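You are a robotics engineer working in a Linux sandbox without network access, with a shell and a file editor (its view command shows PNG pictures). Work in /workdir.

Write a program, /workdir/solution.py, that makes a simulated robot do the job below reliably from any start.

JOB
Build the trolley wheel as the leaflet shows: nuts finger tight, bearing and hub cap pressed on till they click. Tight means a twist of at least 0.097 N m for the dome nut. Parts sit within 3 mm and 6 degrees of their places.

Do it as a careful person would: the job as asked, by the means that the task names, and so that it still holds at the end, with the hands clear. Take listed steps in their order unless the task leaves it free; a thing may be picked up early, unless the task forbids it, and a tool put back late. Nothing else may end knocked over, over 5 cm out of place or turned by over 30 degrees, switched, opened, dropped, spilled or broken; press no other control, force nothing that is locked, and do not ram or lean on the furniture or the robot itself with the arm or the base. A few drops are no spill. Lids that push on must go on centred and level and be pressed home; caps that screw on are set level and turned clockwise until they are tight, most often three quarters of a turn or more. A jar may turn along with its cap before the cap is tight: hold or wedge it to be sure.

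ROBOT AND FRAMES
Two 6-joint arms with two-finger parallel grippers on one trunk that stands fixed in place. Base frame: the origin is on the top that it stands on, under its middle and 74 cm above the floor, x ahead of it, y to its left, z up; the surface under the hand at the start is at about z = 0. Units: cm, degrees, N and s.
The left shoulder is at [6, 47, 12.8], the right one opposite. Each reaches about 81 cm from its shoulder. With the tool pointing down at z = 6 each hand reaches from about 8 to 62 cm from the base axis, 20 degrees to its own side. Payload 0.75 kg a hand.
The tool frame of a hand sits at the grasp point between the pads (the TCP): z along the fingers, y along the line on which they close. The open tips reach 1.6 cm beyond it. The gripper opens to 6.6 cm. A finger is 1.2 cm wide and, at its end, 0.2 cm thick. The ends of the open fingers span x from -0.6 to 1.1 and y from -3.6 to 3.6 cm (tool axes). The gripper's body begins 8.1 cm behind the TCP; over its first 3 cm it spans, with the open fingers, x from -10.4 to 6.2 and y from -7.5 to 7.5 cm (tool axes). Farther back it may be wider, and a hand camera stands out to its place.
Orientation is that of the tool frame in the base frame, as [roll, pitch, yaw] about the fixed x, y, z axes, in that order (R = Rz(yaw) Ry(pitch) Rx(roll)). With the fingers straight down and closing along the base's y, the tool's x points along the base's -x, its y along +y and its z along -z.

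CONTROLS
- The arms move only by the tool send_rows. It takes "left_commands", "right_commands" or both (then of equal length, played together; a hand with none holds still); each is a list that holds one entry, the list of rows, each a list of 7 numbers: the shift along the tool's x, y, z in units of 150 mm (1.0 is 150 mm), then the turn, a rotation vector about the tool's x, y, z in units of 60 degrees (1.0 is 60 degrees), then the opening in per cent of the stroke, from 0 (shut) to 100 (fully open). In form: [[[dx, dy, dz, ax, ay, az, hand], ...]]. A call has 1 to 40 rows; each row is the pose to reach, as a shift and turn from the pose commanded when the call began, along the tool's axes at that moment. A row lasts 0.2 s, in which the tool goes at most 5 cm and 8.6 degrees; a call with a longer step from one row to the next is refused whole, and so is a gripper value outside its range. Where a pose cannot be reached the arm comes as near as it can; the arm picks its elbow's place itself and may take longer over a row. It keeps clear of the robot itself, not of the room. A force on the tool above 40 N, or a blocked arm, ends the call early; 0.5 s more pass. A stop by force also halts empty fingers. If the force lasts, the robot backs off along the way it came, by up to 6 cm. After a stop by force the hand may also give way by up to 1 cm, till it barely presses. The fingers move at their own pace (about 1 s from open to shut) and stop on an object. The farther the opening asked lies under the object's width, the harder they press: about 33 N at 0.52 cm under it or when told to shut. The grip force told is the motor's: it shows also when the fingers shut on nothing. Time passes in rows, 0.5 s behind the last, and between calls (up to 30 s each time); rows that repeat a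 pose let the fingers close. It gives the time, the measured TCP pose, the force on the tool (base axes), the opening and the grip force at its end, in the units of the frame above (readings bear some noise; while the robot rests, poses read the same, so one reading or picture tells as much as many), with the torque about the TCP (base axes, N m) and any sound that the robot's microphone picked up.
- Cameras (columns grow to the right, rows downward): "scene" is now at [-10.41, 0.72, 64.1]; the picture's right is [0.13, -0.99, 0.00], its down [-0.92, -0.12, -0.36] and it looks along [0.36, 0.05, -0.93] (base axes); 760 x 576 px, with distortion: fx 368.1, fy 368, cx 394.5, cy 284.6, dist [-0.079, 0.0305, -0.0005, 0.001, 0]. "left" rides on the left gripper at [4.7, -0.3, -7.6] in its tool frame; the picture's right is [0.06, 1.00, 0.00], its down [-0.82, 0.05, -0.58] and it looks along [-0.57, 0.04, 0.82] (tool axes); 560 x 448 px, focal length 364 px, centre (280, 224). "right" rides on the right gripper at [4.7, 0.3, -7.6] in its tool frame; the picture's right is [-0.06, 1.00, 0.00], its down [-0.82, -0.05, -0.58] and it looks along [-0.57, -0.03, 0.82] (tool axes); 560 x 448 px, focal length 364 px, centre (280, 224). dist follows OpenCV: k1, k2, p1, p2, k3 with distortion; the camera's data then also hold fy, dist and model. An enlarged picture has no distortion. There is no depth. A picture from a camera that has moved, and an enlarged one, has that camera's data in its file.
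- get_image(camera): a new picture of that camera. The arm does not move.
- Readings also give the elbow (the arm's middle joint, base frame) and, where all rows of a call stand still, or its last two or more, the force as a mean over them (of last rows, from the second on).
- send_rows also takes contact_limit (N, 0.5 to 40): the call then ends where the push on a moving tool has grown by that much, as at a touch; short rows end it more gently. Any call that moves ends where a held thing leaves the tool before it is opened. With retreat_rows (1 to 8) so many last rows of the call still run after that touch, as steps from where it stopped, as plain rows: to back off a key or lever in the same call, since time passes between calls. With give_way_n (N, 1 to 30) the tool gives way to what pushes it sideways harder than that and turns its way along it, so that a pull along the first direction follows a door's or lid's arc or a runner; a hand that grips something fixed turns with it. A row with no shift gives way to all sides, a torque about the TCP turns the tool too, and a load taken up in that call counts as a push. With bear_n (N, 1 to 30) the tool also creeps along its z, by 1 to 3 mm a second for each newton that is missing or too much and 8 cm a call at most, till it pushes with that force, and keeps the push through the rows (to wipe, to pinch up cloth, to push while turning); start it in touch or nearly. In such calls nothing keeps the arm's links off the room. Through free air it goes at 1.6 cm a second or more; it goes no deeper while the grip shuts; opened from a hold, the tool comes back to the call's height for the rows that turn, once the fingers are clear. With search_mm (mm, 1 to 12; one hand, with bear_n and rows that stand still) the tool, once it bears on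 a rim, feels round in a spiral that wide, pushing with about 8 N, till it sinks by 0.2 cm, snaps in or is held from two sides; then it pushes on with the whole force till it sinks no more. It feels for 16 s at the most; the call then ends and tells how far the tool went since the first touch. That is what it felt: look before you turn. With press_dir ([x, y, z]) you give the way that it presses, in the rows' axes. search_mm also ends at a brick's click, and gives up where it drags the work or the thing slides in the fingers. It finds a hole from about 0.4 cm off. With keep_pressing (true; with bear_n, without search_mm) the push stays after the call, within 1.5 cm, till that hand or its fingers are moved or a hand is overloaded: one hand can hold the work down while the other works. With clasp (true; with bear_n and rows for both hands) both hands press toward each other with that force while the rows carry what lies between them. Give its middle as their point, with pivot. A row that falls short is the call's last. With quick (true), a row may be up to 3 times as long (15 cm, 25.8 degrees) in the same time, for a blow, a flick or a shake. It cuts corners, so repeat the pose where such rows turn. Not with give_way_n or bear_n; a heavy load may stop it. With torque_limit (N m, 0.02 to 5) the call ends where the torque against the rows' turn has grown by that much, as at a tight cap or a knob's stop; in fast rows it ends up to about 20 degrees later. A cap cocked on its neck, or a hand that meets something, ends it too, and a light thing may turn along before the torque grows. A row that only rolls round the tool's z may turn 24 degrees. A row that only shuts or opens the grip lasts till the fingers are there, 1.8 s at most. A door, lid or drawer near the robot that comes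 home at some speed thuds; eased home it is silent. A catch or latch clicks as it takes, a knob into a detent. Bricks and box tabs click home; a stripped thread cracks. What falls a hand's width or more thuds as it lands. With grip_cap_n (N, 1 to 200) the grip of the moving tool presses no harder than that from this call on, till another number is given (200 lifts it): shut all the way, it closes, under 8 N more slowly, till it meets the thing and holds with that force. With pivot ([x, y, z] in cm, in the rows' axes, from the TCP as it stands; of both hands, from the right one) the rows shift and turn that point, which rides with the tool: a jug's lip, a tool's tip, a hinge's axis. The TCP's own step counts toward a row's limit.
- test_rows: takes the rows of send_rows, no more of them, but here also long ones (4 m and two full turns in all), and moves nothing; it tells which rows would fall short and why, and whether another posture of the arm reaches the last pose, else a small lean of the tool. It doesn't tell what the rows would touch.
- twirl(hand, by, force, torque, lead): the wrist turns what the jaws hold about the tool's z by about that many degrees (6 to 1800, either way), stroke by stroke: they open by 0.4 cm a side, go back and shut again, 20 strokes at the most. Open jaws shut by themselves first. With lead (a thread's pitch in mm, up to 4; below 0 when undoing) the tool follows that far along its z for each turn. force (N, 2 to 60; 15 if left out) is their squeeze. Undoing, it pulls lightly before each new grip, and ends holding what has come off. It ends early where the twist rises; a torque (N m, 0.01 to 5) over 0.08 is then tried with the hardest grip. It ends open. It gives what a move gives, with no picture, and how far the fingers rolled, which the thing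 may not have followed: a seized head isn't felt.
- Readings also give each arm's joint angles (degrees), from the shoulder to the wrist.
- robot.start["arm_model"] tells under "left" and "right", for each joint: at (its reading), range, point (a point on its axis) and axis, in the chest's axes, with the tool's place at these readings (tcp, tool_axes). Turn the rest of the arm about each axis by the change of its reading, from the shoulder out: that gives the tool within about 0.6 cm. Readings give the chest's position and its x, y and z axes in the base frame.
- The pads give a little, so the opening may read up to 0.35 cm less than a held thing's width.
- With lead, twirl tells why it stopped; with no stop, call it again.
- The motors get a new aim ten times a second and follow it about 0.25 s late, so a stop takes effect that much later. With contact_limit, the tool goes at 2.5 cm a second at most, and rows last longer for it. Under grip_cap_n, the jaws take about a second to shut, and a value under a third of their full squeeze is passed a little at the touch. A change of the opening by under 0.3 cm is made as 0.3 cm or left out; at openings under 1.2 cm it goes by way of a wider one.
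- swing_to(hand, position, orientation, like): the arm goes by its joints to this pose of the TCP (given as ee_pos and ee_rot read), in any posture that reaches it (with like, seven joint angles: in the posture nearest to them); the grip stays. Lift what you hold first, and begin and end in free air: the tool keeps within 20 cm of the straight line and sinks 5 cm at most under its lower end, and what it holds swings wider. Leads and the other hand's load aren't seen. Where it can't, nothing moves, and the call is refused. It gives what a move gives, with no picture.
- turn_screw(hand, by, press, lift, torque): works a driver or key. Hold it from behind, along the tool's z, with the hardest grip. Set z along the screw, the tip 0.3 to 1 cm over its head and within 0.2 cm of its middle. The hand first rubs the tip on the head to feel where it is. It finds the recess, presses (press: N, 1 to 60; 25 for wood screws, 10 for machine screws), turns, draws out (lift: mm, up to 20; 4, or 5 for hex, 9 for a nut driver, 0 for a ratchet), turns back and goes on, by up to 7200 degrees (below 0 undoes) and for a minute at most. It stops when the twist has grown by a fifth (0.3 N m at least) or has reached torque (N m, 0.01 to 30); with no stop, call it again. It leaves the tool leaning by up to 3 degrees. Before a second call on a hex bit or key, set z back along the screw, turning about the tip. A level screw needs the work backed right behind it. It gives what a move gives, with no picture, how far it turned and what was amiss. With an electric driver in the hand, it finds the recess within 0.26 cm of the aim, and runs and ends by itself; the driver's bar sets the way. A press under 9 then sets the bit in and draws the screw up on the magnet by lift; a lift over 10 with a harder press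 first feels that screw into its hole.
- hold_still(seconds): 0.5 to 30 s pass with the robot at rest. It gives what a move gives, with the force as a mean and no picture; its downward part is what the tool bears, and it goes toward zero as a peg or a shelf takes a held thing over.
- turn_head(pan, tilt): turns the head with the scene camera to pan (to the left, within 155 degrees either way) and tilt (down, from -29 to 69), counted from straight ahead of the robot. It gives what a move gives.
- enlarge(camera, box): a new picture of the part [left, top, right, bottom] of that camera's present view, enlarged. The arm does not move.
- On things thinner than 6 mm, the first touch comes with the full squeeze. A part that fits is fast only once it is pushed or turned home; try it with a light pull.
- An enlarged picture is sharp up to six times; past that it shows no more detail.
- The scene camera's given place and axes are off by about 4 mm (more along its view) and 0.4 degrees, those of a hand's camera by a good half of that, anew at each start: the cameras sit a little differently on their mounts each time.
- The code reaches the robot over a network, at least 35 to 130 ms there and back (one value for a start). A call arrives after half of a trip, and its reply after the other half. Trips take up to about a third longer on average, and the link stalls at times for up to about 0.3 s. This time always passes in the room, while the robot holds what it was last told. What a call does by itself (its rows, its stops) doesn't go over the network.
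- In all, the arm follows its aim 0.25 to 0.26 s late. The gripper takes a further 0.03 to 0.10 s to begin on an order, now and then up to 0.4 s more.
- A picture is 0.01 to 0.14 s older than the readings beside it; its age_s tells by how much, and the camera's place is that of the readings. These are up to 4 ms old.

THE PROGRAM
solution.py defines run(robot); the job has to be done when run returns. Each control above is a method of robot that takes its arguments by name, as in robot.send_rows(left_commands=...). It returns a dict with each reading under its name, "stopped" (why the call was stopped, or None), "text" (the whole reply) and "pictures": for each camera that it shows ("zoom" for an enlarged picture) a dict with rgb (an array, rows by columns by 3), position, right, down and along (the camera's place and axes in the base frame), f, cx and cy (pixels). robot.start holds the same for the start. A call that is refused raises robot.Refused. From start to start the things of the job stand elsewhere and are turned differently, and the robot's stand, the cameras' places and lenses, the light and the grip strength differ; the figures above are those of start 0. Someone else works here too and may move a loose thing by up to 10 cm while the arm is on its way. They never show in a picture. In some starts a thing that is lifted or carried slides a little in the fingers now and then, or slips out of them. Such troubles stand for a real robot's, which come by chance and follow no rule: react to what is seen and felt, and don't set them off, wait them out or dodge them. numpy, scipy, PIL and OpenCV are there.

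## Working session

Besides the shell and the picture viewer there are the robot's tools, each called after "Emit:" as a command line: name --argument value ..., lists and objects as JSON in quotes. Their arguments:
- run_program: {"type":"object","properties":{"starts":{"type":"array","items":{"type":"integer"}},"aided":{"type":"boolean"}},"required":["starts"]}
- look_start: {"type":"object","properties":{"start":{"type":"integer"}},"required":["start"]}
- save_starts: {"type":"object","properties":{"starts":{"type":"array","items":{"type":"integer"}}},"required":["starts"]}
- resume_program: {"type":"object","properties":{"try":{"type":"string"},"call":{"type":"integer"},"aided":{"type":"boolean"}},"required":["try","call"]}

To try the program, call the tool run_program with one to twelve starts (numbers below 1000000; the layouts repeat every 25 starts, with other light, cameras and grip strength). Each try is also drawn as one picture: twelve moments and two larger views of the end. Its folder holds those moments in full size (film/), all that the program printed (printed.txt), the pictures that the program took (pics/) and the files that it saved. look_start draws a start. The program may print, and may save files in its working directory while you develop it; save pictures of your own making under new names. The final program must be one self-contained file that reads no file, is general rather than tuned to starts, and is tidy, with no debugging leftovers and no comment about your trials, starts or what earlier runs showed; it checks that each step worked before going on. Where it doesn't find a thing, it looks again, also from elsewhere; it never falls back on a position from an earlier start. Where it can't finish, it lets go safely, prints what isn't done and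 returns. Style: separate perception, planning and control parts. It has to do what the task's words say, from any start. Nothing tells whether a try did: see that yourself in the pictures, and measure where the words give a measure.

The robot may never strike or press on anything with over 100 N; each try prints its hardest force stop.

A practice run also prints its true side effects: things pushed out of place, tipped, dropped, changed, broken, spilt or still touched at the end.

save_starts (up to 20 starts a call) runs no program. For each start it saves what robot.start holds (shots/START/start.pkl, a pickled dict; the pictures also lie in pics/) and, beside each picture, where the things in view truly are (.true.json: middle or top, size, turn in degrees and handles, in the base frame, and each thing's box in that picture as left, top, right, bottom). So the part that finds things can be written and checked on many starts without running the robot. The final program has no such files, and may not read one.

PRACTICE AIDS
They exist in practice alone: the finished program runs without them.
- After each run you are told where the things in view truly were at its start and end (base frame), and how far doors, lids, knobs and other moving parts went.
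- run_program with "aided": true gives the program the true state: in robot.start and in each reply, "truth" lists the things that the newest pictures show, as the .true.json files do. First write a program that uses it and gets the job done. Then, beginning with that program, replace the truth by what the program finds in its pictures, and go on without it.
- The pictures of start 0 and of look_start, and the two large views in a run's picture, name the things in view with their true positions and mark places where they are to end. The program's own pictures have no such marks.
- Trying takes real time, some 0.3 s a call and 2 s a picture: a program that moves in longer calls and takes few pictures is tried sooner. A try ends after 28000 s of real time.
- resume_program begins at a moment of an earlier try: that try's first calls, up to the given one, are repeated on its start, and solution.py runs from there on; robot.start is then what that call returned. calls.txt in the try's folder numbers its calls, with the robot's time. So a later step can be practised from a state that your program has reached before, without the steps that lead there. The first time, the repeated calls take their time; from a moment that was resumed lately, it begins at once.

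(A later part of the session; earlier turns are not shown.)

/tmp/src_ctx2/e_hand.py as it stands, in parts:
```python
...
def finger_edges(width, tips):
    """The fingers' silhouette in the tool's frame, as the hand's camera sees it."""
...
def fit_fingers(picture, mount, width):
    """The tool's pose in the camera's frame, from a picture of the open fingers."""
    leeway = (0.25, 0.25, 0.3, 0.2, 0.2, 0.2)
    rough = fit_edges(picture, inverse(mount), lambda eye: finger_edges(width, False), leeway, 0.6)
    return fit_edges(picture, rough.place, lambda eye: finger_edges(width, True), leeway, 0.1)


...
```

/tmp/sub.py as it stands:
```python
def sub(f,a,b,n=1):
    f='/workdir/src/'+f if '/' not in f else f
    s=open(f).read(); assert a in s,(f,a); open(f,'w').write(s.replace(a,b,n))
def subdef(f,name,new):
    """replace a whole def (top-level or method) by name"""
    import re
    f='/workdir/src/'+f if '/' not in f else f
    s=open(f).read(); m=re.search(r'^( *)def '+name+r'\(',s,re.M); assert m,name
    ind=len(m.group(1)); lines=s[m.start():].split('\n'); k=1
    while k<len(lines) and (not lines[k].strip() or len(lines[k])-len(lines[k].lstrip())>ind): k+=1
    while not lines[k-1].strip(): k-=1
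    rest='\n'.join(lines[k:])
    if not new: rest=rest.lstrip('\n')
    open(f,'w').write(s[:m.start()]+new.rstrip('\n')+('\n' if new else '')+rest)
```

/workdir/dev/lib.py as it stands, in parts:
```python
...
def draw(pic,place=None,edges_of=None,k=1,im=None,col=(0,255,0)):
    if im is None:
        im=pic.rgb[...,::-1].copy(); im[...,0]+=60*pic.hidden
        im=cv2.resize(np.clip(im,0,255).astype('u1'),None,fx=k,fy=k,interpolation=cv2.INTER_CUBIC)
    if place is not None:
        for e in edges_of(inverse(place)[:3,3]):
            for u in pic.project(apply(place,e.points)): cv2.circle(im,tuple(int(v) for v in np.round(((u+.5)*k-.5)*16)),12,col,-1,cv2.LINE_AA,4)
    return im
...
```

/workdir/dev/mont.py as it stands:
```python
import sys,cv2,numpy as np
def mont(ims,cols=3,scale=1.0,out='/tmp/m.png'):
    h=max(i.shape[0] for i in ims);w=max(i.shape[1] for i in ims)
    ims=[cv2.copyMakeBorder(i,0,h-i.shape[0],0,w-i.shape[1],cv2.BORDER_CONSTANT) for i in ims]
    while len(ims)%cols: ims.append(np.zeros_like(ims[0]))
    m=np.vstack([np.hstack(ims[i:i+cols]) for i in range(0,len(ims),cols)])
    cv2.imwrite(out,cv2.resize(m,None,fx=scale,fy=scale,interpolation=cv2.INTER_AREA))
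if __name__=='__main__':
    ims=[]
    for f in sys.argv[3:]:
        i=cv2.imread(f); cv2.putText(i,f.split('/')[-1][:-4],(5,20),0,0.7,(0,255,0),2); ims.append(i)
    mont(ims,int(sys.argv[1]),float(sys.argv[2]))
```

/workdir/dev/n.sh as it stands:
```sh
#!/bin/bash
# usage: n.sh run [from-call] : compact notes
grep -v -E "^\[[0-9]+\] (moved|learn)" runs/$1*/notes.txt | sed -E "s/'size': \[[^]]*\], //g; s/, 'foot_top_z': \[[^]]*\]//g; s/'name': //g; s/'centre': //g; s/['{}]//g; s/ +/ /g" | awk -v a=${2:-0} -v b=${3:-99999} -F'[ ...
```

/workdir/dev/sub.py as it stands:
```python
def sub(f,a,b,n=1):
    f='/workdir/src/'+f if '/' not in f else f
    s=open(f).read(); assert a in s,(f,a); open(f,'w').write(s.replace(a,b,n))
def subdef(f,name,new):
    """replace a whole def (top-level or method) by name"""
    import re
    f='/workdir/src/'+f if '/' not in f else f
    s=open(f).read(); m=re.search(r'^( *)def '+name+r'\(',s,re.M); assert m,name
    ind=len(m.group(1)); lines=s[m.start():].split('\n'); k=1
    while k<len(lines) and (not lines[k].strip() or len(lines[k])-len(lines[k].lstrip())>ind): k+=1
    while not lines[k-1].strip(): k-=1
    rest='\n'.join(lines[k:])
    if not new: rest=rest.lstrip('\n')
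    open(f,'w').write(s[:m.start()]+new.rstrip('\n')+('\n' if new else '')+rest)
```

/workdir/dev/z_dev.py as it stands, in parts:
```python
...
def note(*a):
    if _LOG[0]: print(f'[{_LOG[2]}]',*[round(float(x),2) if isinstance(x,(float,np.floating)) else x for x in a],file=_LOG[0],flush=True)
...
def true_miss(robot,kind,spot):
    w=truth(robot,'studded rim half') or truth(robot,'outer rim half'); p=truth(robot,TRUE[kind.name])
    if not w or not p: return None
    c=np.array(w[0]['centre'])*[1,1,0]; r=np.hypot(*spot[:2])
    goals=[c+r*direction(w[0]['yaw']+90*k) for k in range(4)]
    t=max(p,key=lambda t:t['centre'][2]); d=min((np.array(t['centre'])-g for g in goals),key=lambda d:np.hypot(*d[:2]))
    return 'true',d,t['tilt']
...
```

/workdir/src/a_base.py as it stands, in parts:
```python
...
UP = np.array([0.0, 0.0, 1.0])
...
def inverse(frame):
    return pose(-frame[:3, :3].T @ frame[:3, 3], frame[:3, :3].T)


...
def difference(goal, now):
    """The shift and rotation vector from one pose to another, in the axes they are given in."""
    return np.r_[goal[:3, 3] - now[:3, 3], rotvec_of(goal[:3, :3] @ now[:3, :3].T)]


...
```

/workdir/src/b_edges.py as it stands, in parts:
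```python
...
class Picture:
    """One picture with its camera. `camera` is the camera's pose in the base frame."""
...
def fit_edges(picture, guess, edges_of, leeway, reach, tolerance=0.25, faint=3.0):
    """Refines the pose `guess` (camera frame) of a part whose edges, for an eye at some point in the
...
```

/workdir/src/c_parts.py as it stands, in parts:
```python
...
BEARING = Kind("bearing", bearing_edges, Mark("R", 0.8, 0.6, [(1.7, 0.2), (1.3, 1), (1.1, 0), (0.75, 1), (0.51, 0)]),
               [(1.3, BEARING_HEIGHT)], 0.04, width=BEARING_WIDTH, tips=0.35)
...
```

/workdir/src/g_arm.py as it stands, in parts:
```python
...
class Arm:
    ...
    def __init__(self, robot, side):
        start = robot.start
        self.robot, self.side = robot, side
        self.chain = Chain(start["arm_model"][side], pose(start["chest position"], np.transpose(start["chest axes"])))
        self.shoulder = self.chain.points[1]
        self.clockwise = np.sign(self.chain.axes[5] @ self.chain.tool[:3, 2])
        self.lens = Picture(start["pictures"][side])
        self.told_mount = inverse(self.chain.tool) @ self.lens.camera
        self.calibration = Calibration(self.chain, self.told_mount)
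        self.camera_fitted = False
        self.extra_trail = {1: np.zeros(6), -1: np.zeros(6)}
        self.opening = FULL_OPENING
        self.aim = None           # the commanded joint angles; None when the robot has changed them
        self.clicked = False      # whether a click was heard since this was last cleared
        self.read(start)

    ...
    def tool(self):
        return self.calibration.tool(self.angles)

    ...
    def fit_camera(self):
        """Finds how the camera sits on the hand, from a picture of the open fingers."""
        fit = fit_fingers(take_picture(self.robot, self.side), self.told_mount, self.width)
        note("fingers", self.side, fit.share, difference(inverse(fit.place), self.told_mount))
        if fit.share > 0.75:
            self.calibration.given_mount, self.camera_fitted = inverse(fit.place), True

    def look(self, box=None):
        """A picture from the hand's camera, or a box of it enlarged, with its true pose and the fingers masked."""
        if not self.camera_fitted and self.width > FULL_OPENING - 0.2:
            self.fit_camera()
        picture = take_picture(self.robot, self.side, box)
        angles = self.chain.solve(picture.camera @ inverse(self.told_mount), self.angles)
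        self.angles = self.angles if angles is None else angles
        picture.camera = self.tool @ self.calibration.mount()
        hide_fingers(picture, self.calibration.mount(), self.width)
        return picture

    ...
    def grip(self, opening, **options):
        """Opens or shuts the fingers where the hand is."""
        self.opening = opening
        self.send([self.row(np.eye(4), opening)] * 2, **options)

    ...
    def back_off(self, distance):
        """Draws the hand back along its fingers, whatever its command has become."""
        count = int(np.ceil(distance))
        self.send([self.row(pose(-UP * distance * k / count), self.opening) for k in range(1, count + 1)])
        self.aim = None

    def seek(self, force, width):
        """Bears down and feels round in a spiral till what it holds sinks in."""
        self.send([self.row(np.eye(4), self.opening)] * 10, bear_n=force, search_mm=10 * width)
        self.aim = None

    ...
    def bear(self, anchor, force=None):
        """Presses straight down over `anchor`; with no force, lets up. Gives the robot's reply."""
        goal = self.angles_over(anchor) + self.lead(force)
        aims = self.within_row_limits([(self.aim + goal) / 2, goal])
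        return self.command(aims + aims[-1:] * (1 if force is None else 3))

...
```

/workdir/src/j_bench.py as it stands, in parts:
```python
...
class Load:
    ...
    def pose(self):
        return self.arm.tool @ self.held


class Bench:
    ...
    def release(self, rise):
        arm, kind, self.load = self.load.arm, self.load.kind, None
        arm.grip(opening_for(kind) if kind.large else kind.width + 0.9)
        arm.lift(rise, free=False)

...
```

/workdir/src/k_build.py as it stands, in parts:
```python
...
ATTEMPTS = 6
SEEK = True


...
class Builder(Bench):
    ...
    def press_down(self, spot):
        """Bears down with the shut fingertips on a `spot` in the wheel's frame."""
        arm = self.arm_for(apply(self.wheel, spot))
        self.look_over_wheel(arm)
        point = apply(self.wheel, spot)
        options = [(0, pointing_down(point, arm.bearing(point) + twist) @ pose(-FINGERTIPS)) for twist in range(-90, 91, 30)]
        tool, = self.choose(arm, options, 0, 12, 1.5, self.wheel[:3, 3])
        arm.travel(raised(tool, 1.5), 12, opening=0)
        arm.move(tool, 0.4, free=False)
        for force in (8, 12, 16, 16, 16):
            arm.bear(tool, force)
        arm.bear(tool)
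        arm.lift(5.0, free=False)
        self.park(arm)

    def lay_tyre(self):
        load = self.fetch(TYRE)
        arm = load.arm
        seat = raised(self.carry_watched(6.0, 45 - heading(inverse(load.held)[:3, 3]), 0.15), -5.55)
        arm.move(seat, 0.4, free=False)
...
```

View /workdir/runs/030_start78/film.png

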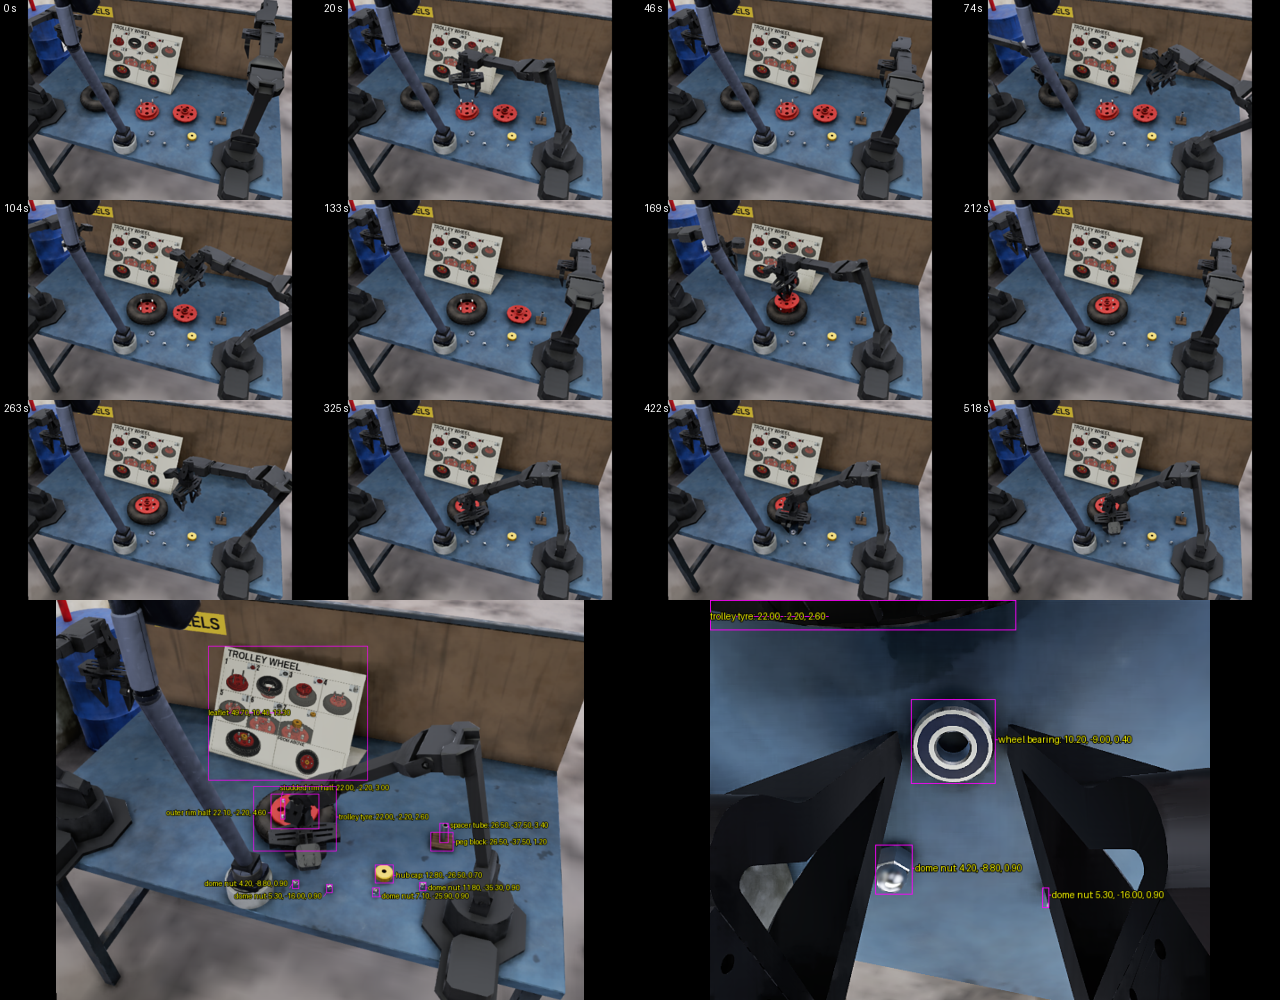

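```bash
cd /workdir && cat src/e_hand.py src/f_kin.py; grep -h "fingers \(left\|right\)" runs/030_start78/notes.txt | cut -c1-100 | head -40; for d in runs/030_start* runs/029* runs/028*; do echo -n "$(basename $d): "; grep -h "\] fingers \(left\|right\)" $d/notes.txt | awk '{printf "%s%s ", substr($3,1,1),$4}' | cut -c1-100; echo; done | grep -v '^$'
```

```text
# ======================================================================================
# Perception: where a hand and its camera truly are
# ======================================================================================
def finger_edges(width, tips):
    """The fingers' silhouette in the tool's frame, as the hand's camera sees it."""
    edges = []
    for side in (-1, 1):
        mirror, shift, inward = np.array([1, side, 1]), np.array([0, width / 2, 0]), [0, -side, 0]
        lines = [((0.973, 0.292, 1.4), (1.376, 1.149, -0.6), [1, 0, 0], 14),
                 ((-0.139, 0.031, 1.3), (-1.707, 0.466, -3.0), inward, 28)]
        if tips:
            lines.append(((0.72, 0.011, 1.597), (-0.1, 0.002, 1.557), inward, 10))
        edges += [segment((start + shift) * mirror, (end + shift) * mirror, out, "log", 1, count)
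                  for start, end, out, count in lines]
    return edges


def fit_fingers(picture, mount, width):
    """The tool's pose in the camera's frame, from a picture of the open fingers."""
    leeway = (0.25, 0.25, 0.3, 0.2, 0.2, 0.2)
    rough = fit_edges(picture, inverse(mount), lambda eye: finger_edges(width, False), leeway, 0.6)
    return fit_edges(picture, rough.place, lambda eye: finger_edges(width, True), leeway, 0.1)


def hide_fingers(picture, mount, width):
    finger = [(1.0, -0.08, 1.7), (-0.3, -0.08, 1.7), (1.05, 0.35, 1.6), (2.25, 2.7, -4.1), (-2.7, 0.55, -5.5),
              (-2.7, 6.0, -5.5)]
    carriage = [(2.7, 0.2, -4.2), (2.7, 9.0, -4.2), (0.5, 0.2, -6.0), (0.5, 9.0, -6.0)]
    for side in (-1, 1):
        for body in (finger, carriage):
            picture.hide(apply(inverse(mount), (np.array(body) + [0, width / 2, 0]) * [1, side, 1]))


class Calibration:
    """A Kalman filter for what the readings of an arm leave out. It learns from parts that stand
    upright at a known height, and from one part being seen again at the same spot."""

    OFFSET, SAG, LEVEL, MOUNT, SPOT = slice(0, 6), slice(6, 12), 12, slice(13, 19), slice(19, 22)

    def __init__(self, chain, mount):
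        self.chain, self.given_mount = chain, mount
        self.state = np.zeros(22)
        self.spread = np.diag(np.r_[np.radians([0.8, 1.2, 1.2, 2, 2, 1.5]), np.radians([0, 1, 1, 0, 1, 0]), 0.15,
                                    0.04, 0.03, 0.05, np.radians([0.2] * 3), 0, 0, 0] ** 2)
        self.drift = np.diag(np.r_[np.radians([0.02, 0.03, 0.03, 0.05, 0.05, 0.03]), np.zeros(6), 0.015,
                                   np.zeros(9)] ** 2)

    def offsets(self, angles, state):
        tool, points, axes = self.chain.frames(angles)
        levers = (np.cross((tool[:3, 3] + points[4]) / 2 - points, -UP) * axes).sum(1) / 50
        return state[self.OFFSET] + state[self.SAG] * levers

    def tool(self, angles, state=None):
        state = self.state if state is None else state
        return raised(self.chain.forward(angles + self.offsets(angles, state)), state[self.LEVEL])

    def mount(self, state=None):
        return nudge((self.state if state is None else state)[self.MOUNT]) @ self.given_mount

    def angles_for(self, goal, near):
        """The readings at which the tool truly is at `goal`, or None."""
        angles = self.chain.solve(raised(goal, -self.state[self.LEVEL]), near)
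        return None if angles is None else angles - self.offsets(angles, self.state)

    def learn(self, angles, place, level, depth_error, flat, again):
        """Takes in a part seen at `place` (camera frame) whose underside is at height `level`.
        `flat` says that the fit also tells tilt and yaw; `again` that it was the last part seen."""

        def misses(state):
            part = self.tool(angles, state) @ self.mount(state) @ place
            x, y, yaw = state[self.SPOT]
            return np.r_[part[:3, 3] - [x, y, level], part[:2, 2], np.radians(wrap(yaw_of(part) - np.degrees(yaw), 90))]

        camera = self.tool(angles) @ self.mount()
        part = camera @ place
        if not again or np.linalg.norm(misses(self.state)[:2]) > 1.5:
            self.state[self.SPOT] = [part[0, 3], part[1, 3], np.radians(yaw_of(part))]
            self.spread[self.SPOT, :] = self.spread[:, self.SPOT] = 0
            self.spread[self.SPOT, self.SPOT] = np.diag([25.0, 25.0, 1.0])
        self.spread += self.drift
        ray = (part[:3, 3] - camera[:3, 3]) * depth_error
        noise = np.diag(np.r_[[0.025] * 3, np.radians([0.25] * 3) if flat else [1e3] * 3] ** 2)
        noise[:3, :3] += np.outer(ray, ray)
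        miss = misses(self.state)
        slope = np.stack([(misses(self.state + 1e-5 * axis) - miss) / 1e-5 for axis in np.eye(22)], 1)
        weight = np.linalg.inv(slope @ self.spread @ slope.T + noise)
        surprise = float(miss @ weight @ miss)
        note("learn", miss[:3], np.degrees(miss[3:]), round(surprise, 1))
        if surprise > 40:
            return again and self.learn(angles, place, level, depth_error, flat, False)
        gain = self.spread @ slope.T @ weight
        self.state -= gain @ miss
        self.spread -= gain @ slope @ self.spread
        return True


# ======================================================================================
# Control: an arm's kinematics
# ======================================================================================
class Chain:
    """The six joints of an arm. Angles are in radians."""

    def __init__(self, model, chest):
        self.used = [k for k, axis in enumerate(model["axis"]) if np.linalg.norm(axis) > 0.5]
        self.zero = np.radians(model["at"])[self.used]
        self.low, self.high = np.radians(model["range"])[self.used].T
        self.points = apply(chest, np.array(model["point"])[self.used])
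        axes = np.array(model["axis"])[self.used] @ chest[:3, :3].T
        self.axes = axes / np.linalg.norm(axes, axis=1, keepdims=True)
        u, _, v = np.linalg.svd(np.transpose(model["tool_axes"]))
        self.tool = chest @ pose(model["tcp"], u @ v)

    def frames(self, angles):
        """The tool's pose, and the joints' points and axes."""
        moved, points, axes = np.eye(4), [], []
        for point, axis, rotation in zip(self.points, self.axes, turn(self.axes * (angles - self.zero)[:, None])):
            points.append(moved[:3, :3] @ point + moved[:3, 3])
            axes.append(moved[:3, :3] @ axis)
            moved = moved @ pose(point - rotation @ point, rotation)
        return moved @ self.tool, np.array(points), np.array(axes)

    def forward(self, angles):
        return self.frames(angles)[0]

    def jacobian(self, angles):
        tool, points, axes = self.frames(angles)
        return np.c_[np.cross(axes, tool[:3, 3] - points), axes].T

    def solve(self, goal, angles):
        """The angles near the given ones that put the tool at `goal`; None if there are none."""
        scale = np.array([1, 1, 1, 20, 20, 20])
        for _ in range(60):
            miss = difference(goal, self.forward(angles)) * scale
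            if np.abs(miss).max() < 1e-3:
                return angles
            slope = self.jacobian(angles) * scale[:, None]
            step = np.linalg.solve(slope.T @ slope + 0.05 * np.eye(6), slope.T @ miss)
            angles = angles + step / max(1.0, np.abs(step).max() / 0.4)
        return None


[9] fingers right 0.69 [ 0.03 -0.02  0.39  0.    0.   -0.  ]
[13] fingers right 0.61 [ 0.03 -0.03  0.39  0.    0.   -0.  ]
[17] fingers right 0.43 [ 0.13  0.07  0.    0.    0.   -0.  ]
[24] fingers left 0.99 [-0.09 -0.22 -0.45  0.   -0.   -0.  ]
[58] fingers right 0.62 [-0.   -0.03  0.16  0.    0.   -0.  ]
[63] fingers right 0.61 [-0.   -0.03  0.15  0.    0.   -0.  ]
[71] fingers right 0.61 [ 0.   -0.04  0.14 -0.   -0.    0.  ]
[80] fingers right 0.65 [-0.   -0.03  0.15  0.    0.   -0.  ]
[82] fingers right 0.66 [-0.   -0.04  0.15  0.    0.   -0.  ]
[86] fingers right 0.45 [ 0.16  0.07 -0.04  0.    0.    0.  ]
[90] fingers right 0.48 [ 0.19  0.11 -0.18  0.    0.    0.  ]
[100] fingers right 0.48 [ 0.12  0.04  0.09 -0.    0.    0.  ]
[117] fingers right 0.47 [ 0.16  0.08 -0.06  0.    0.   -0.  ]
[121] fingers right 0.47 [ 0.16  0.09 -0.09  0.    0.   -0.  ]
[167] fingers right 0.61 [ 0.04 -0.02  0.37  0.    0.   -0.  ]
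[171] fingers right 0.62 [ 0.04 -0.03  0.36  0.    0.   -0.  ]
[200] fingers right 0.62 [ 0.04 -0.03  0.39  0.    0.   -0.  ]
[229] fingers right 0.59 [ 0.04 -0.03  0.38  0.   -0.   -0.  ]
[257] fingers right 0.57 [ 0.04 -0.03  0.37  0.    0.   -0.  ]
[286] fingers right 0.58 [ 0.04 -0.03  0.38  0.    0.   -0.  ]
[315] fingers right 0.58 [ 0.04 -0.03  0.38  0.    0.   -0.  ]
[346] fingers right 0.57 [ 0.05 -0.03  0.35  0.    0.   -0.  ]
030_start75: r0.88 l0.97 
030_start76: l0.87 r0.99 
030_start77: l1.0 r0.99 
030_start78: r0.69 r0.61 r0.43 l0.99 r0.62 r0.61 r0.61 r0.65 r0.66 r0.45 r0.48 r0.48 r0.47 r0.47 r0.61 r0.62 r0.6
030_start79: l0.99 r0.87 
030_start80: r0.71 r1.0 l0.95 
030_start81: r0.93 l1.0 
030_start82: l1.0 r0.94 
030_start83: r0.97 l1.0 
030_start84: r0.96 l1.0 
030_start85: r0.95 l1.0 
030_start86: l0.88 r0.97 
029_start50: r0.89 l1.0 
029_start51: l0.89 r0.99 
029_start53: r1.0 l1.0 
029_start54: l0.86 r0.96 
029_start55: r1.0 l0.96 
029_start56: r1.0 l0.99 
029_start58: r0.97 l0.99 
029_start60: r0.96 l1.0 
029_start61: r0.98 l0.9 
028_start25: r0.9 l0.98 
028_start26: l0.88 r0.98 
028_start27: l1.0 r1.0 
028_start28: r1.0 l0.99 
028_start29: l0.98 r0.67 r1.0 
028_start30: r1.0 l0.93 
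028_start31: l0.95 r0.99 
028_start32: l1.0 r0.95 
028_start33: r0.96 l1.0 
028_start34: r0.96 l1.0 
028_start35: r0.94 l1.0 
028_start36: l0.88 r0.96 
```

```bash
cd /workdir && ls runs/030_start78/pics | head -20; cat > /tmp/f1.py <<'E'
import sys,json; sys.path.insert(0,'/workdir/dev')
from lib import *
st,ck=pickle.load(open('/workdir/runs/030_start78/ck.pkl','rb'))
a=ck[max(ck)]['arms'][1][0]; mount=a['told_mount']; print(mount)
fs=sorted(glob.glob('/workdir/runs/030_start78/pics/*right.png')); print(fs[:6])
ims=[]
for f in fs[:3]:
    d=json.load(open(f[:-4]+'.json')); print(d.keys())
E
python3 /tmp/f1.py
```

```text
000_left.json
000_left.png
000_right.json
000_right.png
000_scene.json
000_scene.png
006_scene.json
006_scene.png
011_right.json
011_right.png
012_zoom.json
012_zoom.png
015_right.json
015_right.png
016_zoom.json
016_zoom.png
020_right.json
020_right.png
021_zoom.json
021_zoom.png
[[-0.06 -0.82 -0.57  4.71]
 [ 1.   -0.05 -0.03  0.26]
 [-0.   -0.58  0.82 -7.56]
 [ 0.    0.    0.    1.  ]]
['/workdir/runs/030_start78/pics/000_right.png', '/workdir/runs/030_start78/pics/011_right.png', '/workdir/runs/030_start78/pics/015_right.png', '/workdir/runs/030_start78/pics/020_right.png', '/workdir/runs/030_start78/pics/069_right.png', '/workdir/runs/030_start78/pics/075_right.png']
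dict_keys(['position', 'right', 'down', 'along', 'f', 'cx', 'cy', 'age_s'])
dict_keys(['position', 'right', 'down', 'along', 'f', 'cx', 'cy', 'age_s'])
dict_keys(['position', 'right', 'down', 'along', 'f', 'cx', 'cy', 'age_s'])
```

```bash
cd /workdir && cat > /tmp/f1.py <<'E'
import sys,json; sys.path.insert(0,'/workdir/dev')
from lib import *
st,ck=pickle.load(open('/workdir/runs/030_start78/ck.pkl','rb'))
a=ck[max(ck)]['arms'][1][0]; mount=a['told_mount']
fs=sorted(glob.glob('/workdir/runs/030_start78/pics/*right.png'))
ims=[]
for f in fs[1:5:1]:
    d=json.load(open(f[:-4]+'.json')); d['rgb']=cv2.imread(f)[...,::-1]; p=Picture(d)
    fit=fit_fingers(p,mount,6.6); print(f[-14:],fit.share,difference(inverse(fit.place),mount))
    p.rgb=255*(p.rgb/255)**.6
    im=draw(p,inverse(mount),lambda e:finger_edges(6.6,True),col=(0,0,255),k=1.4)
    ims.append(draw(p,fit.place,lambda e:finger_edges(6.6,True),im=im,k=1.4))
mont(ims,2)
E
python3 /tmp/f1.py
```

```text
/011_right.png 0.6923076923076923 [ 0.03 -0.02  0.39  0.    0.   -0.  ]
/015_right.png 0.6057692307692307 [ 0.03 -0.03  0.39  0.    0.   -0.  ]
/020_right.png 0.4326923076923077 [ 0.13  0.07  0.    0.    0.   -0.  ]
/069_right.png 0.6153846153846154 [-0.   -0.03  0.16  0.    0.   -0.  ]
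```

View /tmp/m.png

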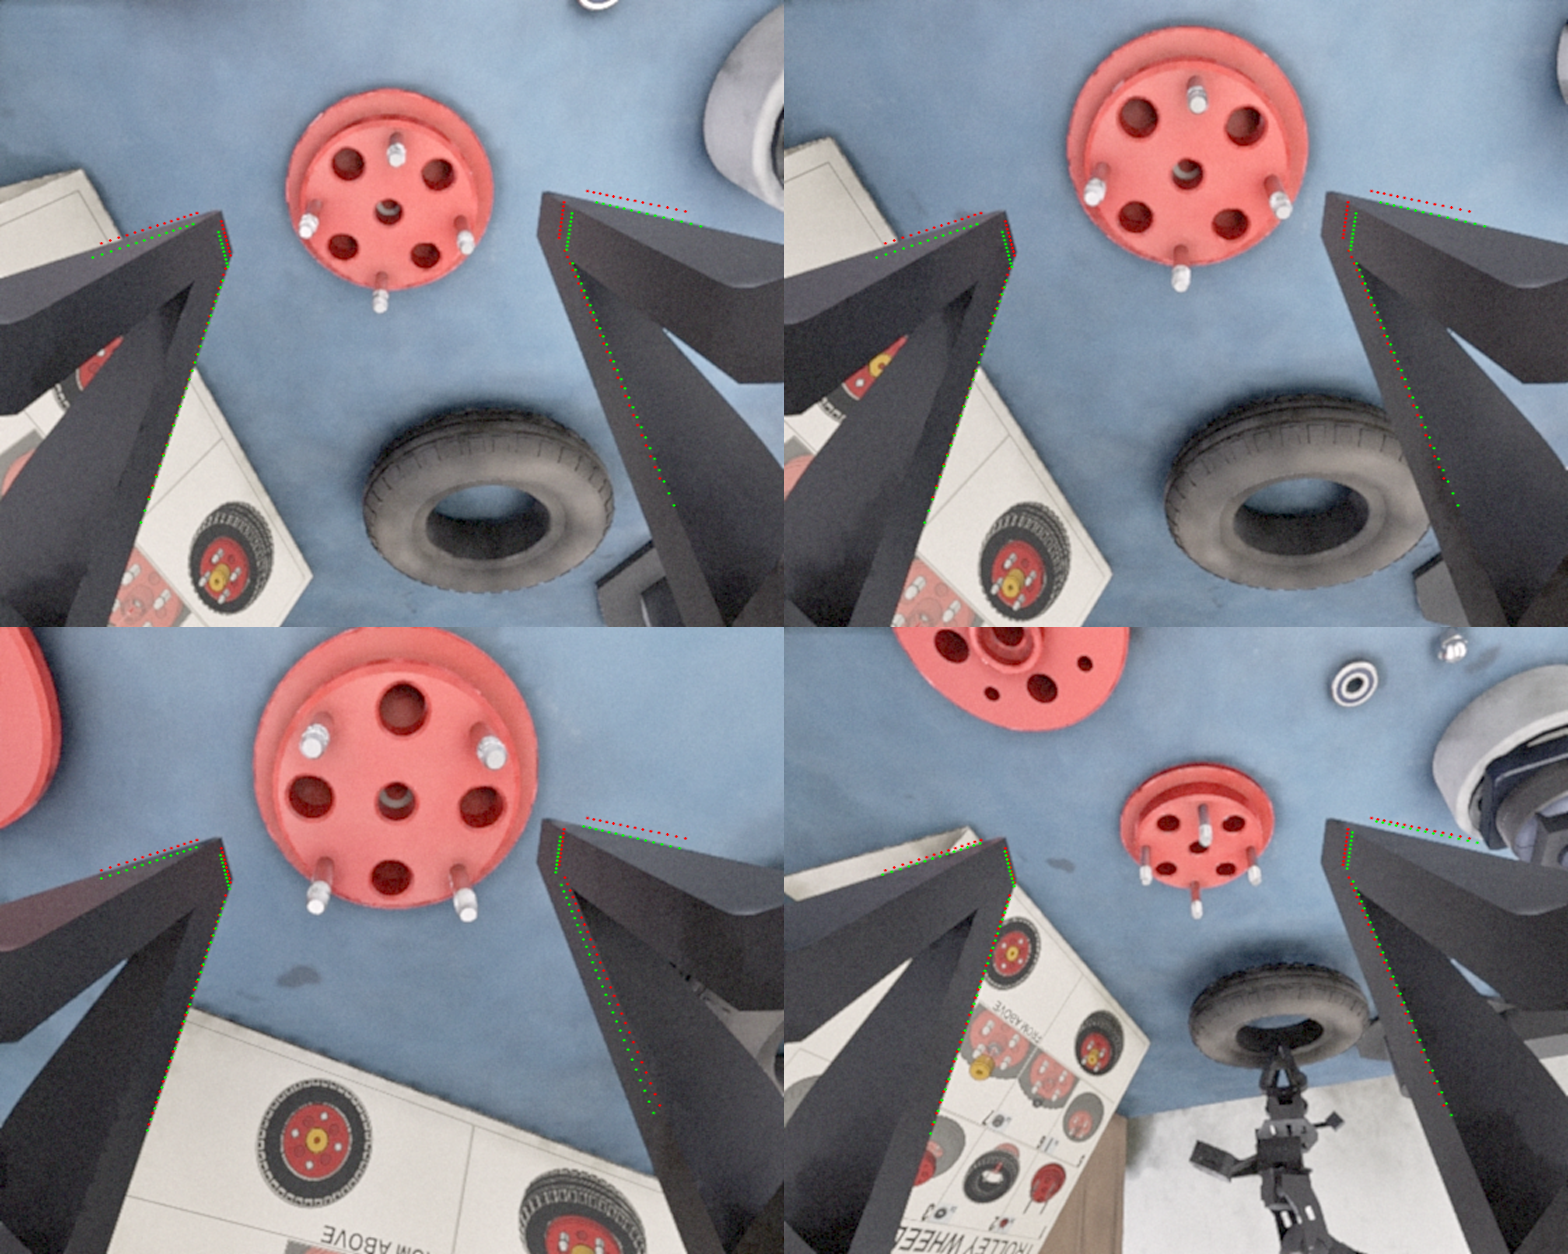

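```bash
cd /workdir && cat > /tmp/c2.py <<'E'
import sys; sys.path.insert(0,'/workdir/dev')
from sub import *
subdef('/workdir/src/e_hand.py','fit_fingers','''def fit_fingers(picture, mount, width):
    """The tool's pose in the camera's frame, from a picture of the open fingers."""
    leeway, fits = (0.25, 0.25, 0.3, 0.2, 0.2, 0.2), []
    for aside in (0, -0.3, 0.3):
        for along in (0, -0.5, 0.5, -1.0, 1.0):
            guess = pose([aside, 0, along]) @ inverse(mount)
            rough = fit_edges(picture, guess, lambda eye: finger_edges(width, False), leeway, 0.5)
            fits.append(fit_edges(picture, rough.place, lambda eye: finger_edges(width, True), leeway, 0.1))
    return max(fits, key=lambda fit: fit.count)
''')
E
python3 /tmp/c2.py; cat > /tmp/f1.py <<'E'
import sys,json,time; sys.path.insert(0,'/workdir/dev')
from lib import *
for run in sorted(glob.glob('/workdir/runs/030_start*')+glob.glob('/workdir/runs/028_start*')):
  st,ck=pickle.load(open(run+'/ck.pkl','rb'))
  for i,side in enumerate(('left','right')):
    A,C=ck[max(ck)]['arms'][i]; mount=A['told_mount']; old=difference(C['given_mount'],mount)[:3]
    fs=sorted(glob.glob(run+f'/pics/*{side}.png'))
    out=[]
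    for f in fs[0:3]:
        d=json.load(open(f[:-4]+'.json')); d['rgb']=cv2.imread(f)[...,::-1]; p=Picture(d); t=time.time()
        fit=fit_fingers(p,mount,6.6); out.append('%.2f %s'%(fit.share,difference(inverse(fit.place),mount)[:3]))
    print(run[-7:],side[0],old,'|',' | '.join(out),round(time.time()-t,1))
E
python3 /tmp/f1.py
```

```text
start25 l [ 0.13 -0.04 -0.19] | 0.91 [ 0.13 -0.09 -0.19] | 0.98 [ 0.14 -0.04 -0.21] | 0.85 [ 0.15 -0.05 -0.22] 0.4
start25 r [-0.04  0.28 -0.08] | 0.97 [-0.02  0.32 -0.11] | 0.90 [-0.03  0.28 -0.1 ] | 0.99 [-0.04  0.29 -0.09] 0.4
start26 l [ 0.11  0.02 -0.32] | 1.00 [ 0.1   0.02 -0.3 ] | 0.88 [ 0.1   0.02 -0.3 ] | 0.93 [ 0.11  0.02 -0.32] 0.4
start26 r [-0.11 -0.05  0.12] | 0.98 [-0.12 -0.04  0.13] | 0.98 [-0.12 -0.05  0.13] | 0.97 [-0.12 -0.05  0.12] 0.4
start27 l [-0.07  0.02 -0.04] | 0.99 [-0.06  0.01 -0.05] | 1.00 [-0.07  0.02 -0.04] | 0.95 [-0.06  0.04 -0.05] 0.4
start27 r [ 0.21 -0.07 -0.3 ] | 1.00 [ 0.19 -0.04 -0.3 ] | 1.00 [ 0.21 -0.07 -0.3 ] | 0.99 [ 0.2  -0.07 -0.3 ] 0.4
start28 l [ 0.12 -0.24 -0.25] | 0.95 [ 0.12 -0.26 -0.27] | 0.99 [ 0.12 -0.24 -0.27] | 0.92 [ 0.12 -0.24 -0.28] 0.4
start28 r [ 0.   -0.   -0.21] | 1.00 [ 0.02 -0.01 -0.22] | 1.00 [ 0.01 -0.   -0.22] | 0.98 [ 0.01 -0.01 -0.23] 0.4
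start29 l [0.03 0.07 0.04] | 1.00 [0.03 0.09 0.05] | 0.98 [0.03 0.07 0.04] | 0.91 [0.04 0.09 0.04] 0.4
start29 r [ 0.34  0.14 -0.48] | 1.00 [ 0.34  0.15 -0.49] | 0.97 [ 0.34  0.15 -0.49] | 1.00 [ 0.34  0.14 -0.48] 0.4
start30 l [ 0.11  0.04 -0.27] | 0.86 [ 0.1   0.06 -0.27] | 0.93 [ 0.11  0.04 -0.27] | 0.95 [ 0.11  0.07 -0.3 ] 0.4
start30 r [-0.15  0.1   0.15] | 0.93 [-0.15  0.08  0.15] | 1.00 [-0.15  0.1   0.15] | 0.94 [-0.15  0.08  0.15] 0.4
start31 l [-0.32  0.23  0.28] | 0.87 [-0.32  0.22  0.26] | 0.95 [-0.32  0.23  0.28] | 1.00 [-0.33  0.23  0.27] 0.4
start31 r [ 0.08  0.1  -0.16] | 1.00 [ 0.07  0.13 -0.16] | 0.99 [ 0.08  0.1  -0.16] | 0.96 [ 0.06  0.09 -0.15] 0.4
start32 l [-0.1  -0.03 -0.03] | 0.98 [-0.09 -0.05 -0.  ] | 1.00 [-0.1  -0.03 -0.03] | 0.83 [-0.08 -0.02 -0.04] 0.4
start32 r [ 0.15 -0.18 -0.12] | 1.00 [ 0.16 -0.19 -0.13] | 0.95 [ 0.15 -0.18 -0.12] | 0.98 [ 0.16 -0.21 -0.11] 0.4
start33 l [ 0.   -0.02 -0.13] | 0.99 [ 0.   -0.04 -0.11] | 1.00 [-0.   -0.02 -0.12] | 0.97 [-0.   -0.01 -0.12] 0.4
start33 r [ 0.04 -0.18 -0.12] | 1.00 [ 0.02 -0.19 -0.1 ] | 0.96 [ 0.03 -0.18 -0.11] | 0.96 [ 0.03 -0.16 -0.1 ] 0.4
start34 l [-0.05 -0.1  -0.21] | 1.00 [-0.03 -0.1  -0.23] | 1.00 [-0.04 -0.1  -0.23] | 0.98 [-0.04 -0.11 -0.24] 0.4
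start34 r [-0.01  0.02 -0.14] | 0.99 [ 0.    0.03 -0.16] | 0.96 [ 0.    0.02 -0.15] | 1.00 [ 0.    0.01 -0.15] 0.4
start35 l [ 0.09  0.33 -0.04] | 0.99 [ 0.11  0.31 -0.06] | 1.00 [ 0.1   0.33 -0.05] | 0.94 [ 0.11  0.32 -0.06] 0.4
start35 r [0.   0.   0.07] | 0.96 [0.   0.01 0.06] | 0.95 [0.01 0.   0.06] | 0.95 [ 0.   -0.01  0.06] 0.4
start36 l [0.03 0.15 0.12] | 1.00 [0.03 0.16 0.14] | 0.88 [0.03 0.15 0.12] | 0.97 [0.04 0.15 0.12] 0.4
start36 r [0.29 0.02 0.11] | 1.00 [0.3  0.01 0.14] | 0.96 [0.29 0.02 0.11] | 1.00 [0.3  0.01 0.11] 0.4
start75 l [-0.09  0.09 -0.21] | 0.96 [-0.09  0.07 -0.22] | 0.97 [-0.09  0.09 -0.23] | 0.89 [-0.08  0.09 -0.25] 0.4
start75 r [ 0.12  0.09 -0.21] | 0.98 [ 0.14  0.11 -0.22] | 0.88 [ 0.13  0.09 -0.22] | 0.98 [ 0.15  0.09 -0.3 ] 0.4
start76 l [-0.3   0.08 -0.23] | 0.70 [-0.61 -0.15  1.07] | 0.87 [-0.3   0.08 -0.23] | 0.93 [-0.27  0.08 -0.31] 0.4
start76 r [ 0.04 -0.18 -0.17] | 1.00 [ 0.05 -0.19 -0.18] | 0.99 [ 0.04 -0.18 -0.17] | 0.91 [ 0.05 -0.18 -0.18] 0.4
start77 l [-0.36 -0.05  0.13] | 0.92 [-0.36 -0.07  0.16] | 1.00 [-0.36 -0.05  0.15] | 0.97 [-0.37 -0.06  0.14] 0.4
start77 r [-0.1   0.38  0.26] | 0.99 [-0.13  0.4   0.27] | 0.99 [-0.11  0.38  0.28] | 0.98 [-0.12  0.36  0.28] 0.4
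start78 l [-0.09 -0.22 -0.45] | 0.95 [-0.09 -0.24 -0.45] | 0.99 [-0.09 -0.22 -0.45] | 0.66 [-0.36  0.07  0.64] 0.4
start78 r [0. 0. 0.] | 1.00 [ 0.32  0.27 -0.72] | 1.00 [ 0.33  0.25 -0.72] | 0.95 [ 0.32  0.26 -0.73] 0.4
start79 l [ 0.05 -0.04  0.03] | 1.00 [ 0.04 -0.03  0.03] | 0.99 [ 0.05 -0.05  0.03] | 0.92 [ 0.06 -0.02  0.02] 0.4
start79 r [ 0.34  0.03 -0.13] | 1.00 [ 0.34  0.04 -0.15] | 0.87 [ 0.34  0.03 -0.13] | 0.89 [ 0.34  0.04 -0.13] 0.3
start80 l [-0.15  0.08  0.1 ] | 0.99 [-0.15  0.09  0.07] | 0.95 [-0.15  0.07  0.08] | 0.97 [-0.15  0.09  0.06] 0.3
start80 r [-0.49  0.06  0.35] | 0.87 [-0.48  0.04  0.34] | 0.97 [-0.48  0.06  0.34] | 1.00 [-0.49  0.06  0.33] 0.4
start81 l [-0.05  0.14 -0.19] | 0.83 [-0.03  0.11 -0.24] | 1.00 [-0.04  0.14 -0.2 ] | 1.00 [-0.05  0.12 -0.22] 0.4
start81 r [0.11 0.   0.21] | 0.99 [0.1  0.05 0.2 ] | 0.94 [0.12 0.   0.19] | 0.99 [ 0.11 -0.    0.21] 0.4
start82 l [ 0.06 -0.2  -0.06] | 0.97 [ 0.07 -0.2  -0.04] | 1.00 [ 0.06 -0.2  -0.06] | 0.97 [ 0.07 -0.2  -0.06] 0.4
start82 r [ 0.28  0.05 -0.14] | 0.96 [ 0.27  0.05 -0.14] | 0.94 [ 0.28  0.05 -0.14] | 0.99 [ 0.28  0.03 -0.13] 0.4
start83 l [-0.22  0.16 -0.03] | 0.99 [-0.21  0.15 -0.04] | 1.00 [-0.22  0.16 -0.03] | 0.98 [-0.21  0.17 -0.04] 0.4
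start83 r [ 0.24 -0.06 -0.17] | 0.91 [ 0.24 -0.07 -0.15] | 0.98 [ 0.24 -0.06 -0.17] | 0.92 [ 0.23 -0.06 -0.17] 0.4
start84 l [ 0.06 -0.04 -0.39] | 0.88 [ 0.06 -0.02 -0.4 ] | 1.00 [ 0.06 -0.04 -0.39] | 0.98 [ 0.07 -0.03 -0.41] 0.4
start84 r [ 0.33  0.08 -0.49] | 1.00 [ 0.34  0.08 -0.49] | 0.96 [ 0.33  0.08 -0.49] | 1.00 [ 0.33  0.06 -0.48] 0.4
start85 l [ 0.05  0.13 -0.48] | 0.87 [ 0.07  0.11 -0.52] | 1.00 [ 0.06  0.13 -0.5 ] | 0.94 [ 0.07  0.12 -0.51] 0.4
start85 r [ 0.25 -0.02 -0.13] | 0.99 [ 0.26 -0.02 -0.15] | 0.95 [ 0.25 -0.02 -0.15] | 0.93 [ 0.26 -0.03 -0.15] 0.4
start86 l [ 0.07 -0.02 -0.2 ] | 1.00 [ 0.05 -0.02 -0.17] | 0.88 [ 0.06 -0.02 -0.18] | 0.91 [ 0.1  -0.01 -0.25] 0.4
start86 r [ 0.32 -0.06 -0.33] | 1.00 [ 0.31 -0.06 -0.3 ] | 0.97 [ 0.31 -0.07 -0.32] | 0.99 [ 0.32 -0.07 -0.32] 0.4
```

```bash
cd /workdir && cat > /tmp/c2.py <<'E'
import sys; sys.path.insert(0,'/workdir/dev')
from sub import *
G='/workdir/src/g_arm.py'
sub(G,"        self.camera_fitted = False\n","        self.camera_fit = 0.75    # how well the fingers' edges matched when the camera's mount was last set\n")
sub(G,'''        if fit.share > 0.75:
            self.calibration.given_mount, self.camera_fitted = inverse(fit.place), True''','''        if fit.share > self.camera_fit:
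            self.calibration.given_mount, self.camera_fit = inverse(fit.place), fit.share''')
sub(G,"if not self.camera_fitted and self.width","if self.camera_fit < 0.85 and self.width")
F='/workdir/src/k_build.py'
sub(F,'''        arm.bear(tool)
        if kind is BEARING and arm.tool[2, 3] > tool[2, 3] - 0.6 and SEEK:
            arm.seek(6, 0.3)
            note("sought", difference(arm.tool, tool), true_miss(self.robot, kind, UP * 0))
        self.load, self.loose[kind] = None, 0
        arm.grip(kind.width + 0.9)
        arm.back_off(3)
''','''        arm.bear(tool)
        self.loose[kind] = 0
        self.release(3.0)
''')
sub(F,'SEEK = True\n','')
E
python3 /tmp/c2.py
W=170 dev/n.sh 030_start85 160 205; W=170 dev/n.sh 030_start77 246 275;  W=170 dev/n.sh 030_start85 238 500 | grep -E "FAIL|TEXT|height|started"; W=170 dev/n.sh 030_start86 100 500 | grep -E "FAIL|TEXT|height|started|==="
```

```text
[161] locate bearing 0.93 126 [ 3.56 -7.33 -0.34] 0.0 0.01
[162] chose 4.0 [ 3.58 -7.69 2.04] 0.0 30.0
[164] locate bearing 0.74 101 [ 3.71 -7.26 -0.23] -0.01 0.07
[168] grabbed bearing [0.73 0. 1.83] 2.46
[170] TEXT send_rows [stopped in row 13 (right hand): the held thing left the tool; the commanded pose is now the measured one]
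[170] force [1.3, -1.2, -1.4] [[ 25.91 20.22 -17.11 1.3 -5.97 -1.31]
[170] FAILURE the right arm was stopped: stopped in row 13 (right hand): the held thing left the tool; the commanded pose is now the measured one
[177] ===== cock it
[195] spotted hub cap 0.96 [ 10.75 -32.16 1.4 ]
[195] spotted bearing 0.82 [ 18.87 -16.88 0.8 ]
[195] spotted spacer tube 0.81 [ 31.64 -36.64 5.8 ]
[195] spotted dome nut 0.87 [ 10.89 -18.2 1.35]
[195] spotted dome nut 0.83 [ 0.82 -15.15 1.35]
[195] spotted dome nut 0.81 [ 7.51 -25.07 1.35]
[195] spotted dome nut 0.8 [ 2.56 -19.11 1.35]
[196] chose 0.01 [ 18.5 -18.37 10.02] 0.45 0.0
[199] locate bearing 0.89 121 [ 19.03 -16.96 -0.04] -0.0 0.01
[200] chose 0.22 [ 19.05 -16.67 1.93] 19.82 0.0
[202] locate bearing 0.81 110 [ 19.04 -17.04 -0.01] -0.0 0.04
[246] taken off [-0.05 -0.05 0.05 0. -0. 0. ] 2.47 (true, array([-0.1, -0.1, 6.7]), 23)
[247] FAILURE the bearing lay cocked on the hub
[252] TEXT send_rows [stopped in row 12 (right hand): the held thing left the tool; the commanded pose is now the measured one]
[252] force [0.9, 1.6, 0.5] [[ 6.51 27.09 -67.74 -27.49 51.56 32.84]
[252] FAILURE the right arm was stopped: stopped in row 12 (right hand): the held thing left the tool; the commanded pose is now the measured one
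[275] spotted hub cap 0.97 [ 13.18 -27.84 1.4 ]
[275] spotted bearing 0.73 [ 13.24 -14.65 0.8 ]
[275] spotted spacer tube 0.76 [ 34.86 -35.91 5.8 ]
[275] spotted dome nut 0.9 [ 0.38 -18.85 1.35]
[275] spotted dome nut 0.89 [ 7.65 -14.67 1.35]
[275] spotted dome nut 0.89 [ 2.78 -31.55 1.35]
[275] spotted dome nut 0.85 [ 6.93 -20.27 1.35]
[239] height bearing 0.85 115 0.36 0.01 19.04
[250] FAILURE the bearing lay cocked on the hub
[300] started [ 0.05 0. -0.54 -0. -0. 0. ] (true, array([0. , 0. , 6.8]), 179)
[301] started [ 0.06 -0.01 -0.54 -0. -0. 0. ] (true, array([0. , 0. , 6.8]), 179)
[303] TEXT send_rows bear_n: 6, search_mm: 3.0 [the right tool went since the first touch: [-0.06, 0.02, 0.03]]
[310] height bearing 0.93 126 0.32 0.02 18.14
[324] FAILURE the bearing lay cocked on the hub
[370] started [ 0.05 0.03 -0.58 0. -0. -0. ] (true, array([0. , 0. , 6.8]), 180)
[371] started [ 0.05 0.03 -0.58 0. -0. -0. ] (true, array([0. , 0. , 6.8]), 180)
[373] TEXT send_rows bear_n: 6, search_mm: 3.0 [the right tool went since the first touch: [-0.04, 0.0, 0.04]]
[380] height bearing 0.78 106 0.16 0.01 0.17
[396] TEXT send_rows [heard: snap]
[402] height bearing 0.8 109 0.0 0.01 0.12
[158] ===== offset 0.15 225
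[174] started [ 0.13 0.04 -0.62 0. 0. 0.01] (true, array([0. , 0. , 6.7]), 3)
[176] TEXT send_rows bear_n: 6, search_mm: 3.0 [the left tool went since the first touch: [0.06, 0.04, 0.03]]
[177] ===== offset 0.25 0
[181] FAILURE the bearing has slid in the fingers
[189] ===== cock it
[220] started [ 0.02 -0.04 -0.3 -0. -0. 0. ] (true, array([-0.1, 0. , 7. ]), 1)
[221] started [ 0.11 0.03 -0.47 0. -0. 0.01] (true, array([0. , 0. , 6.9]), 3)
[229] height bearing 0.83 113 0.48 0.0 16.55
[242] FAILURE the bearing lay cocked on the hub
[283] started [ 0.02 0.01 -0.65 -0. 0. -0. ] (true, array([0.1, 0.1, 6.7]), 0)
[284] started [ 0.01 0.01 -0.66 -0. 0. -0. ] (true, array([0.1, 0.1, 6.7]), 0)
[292] height bearing 0.84 114 0.16 0.02 0.2
[307] TEXT send_rows [heard: snap]
[313] height bearing 0.83 113 0.02 0.01 0.22
```

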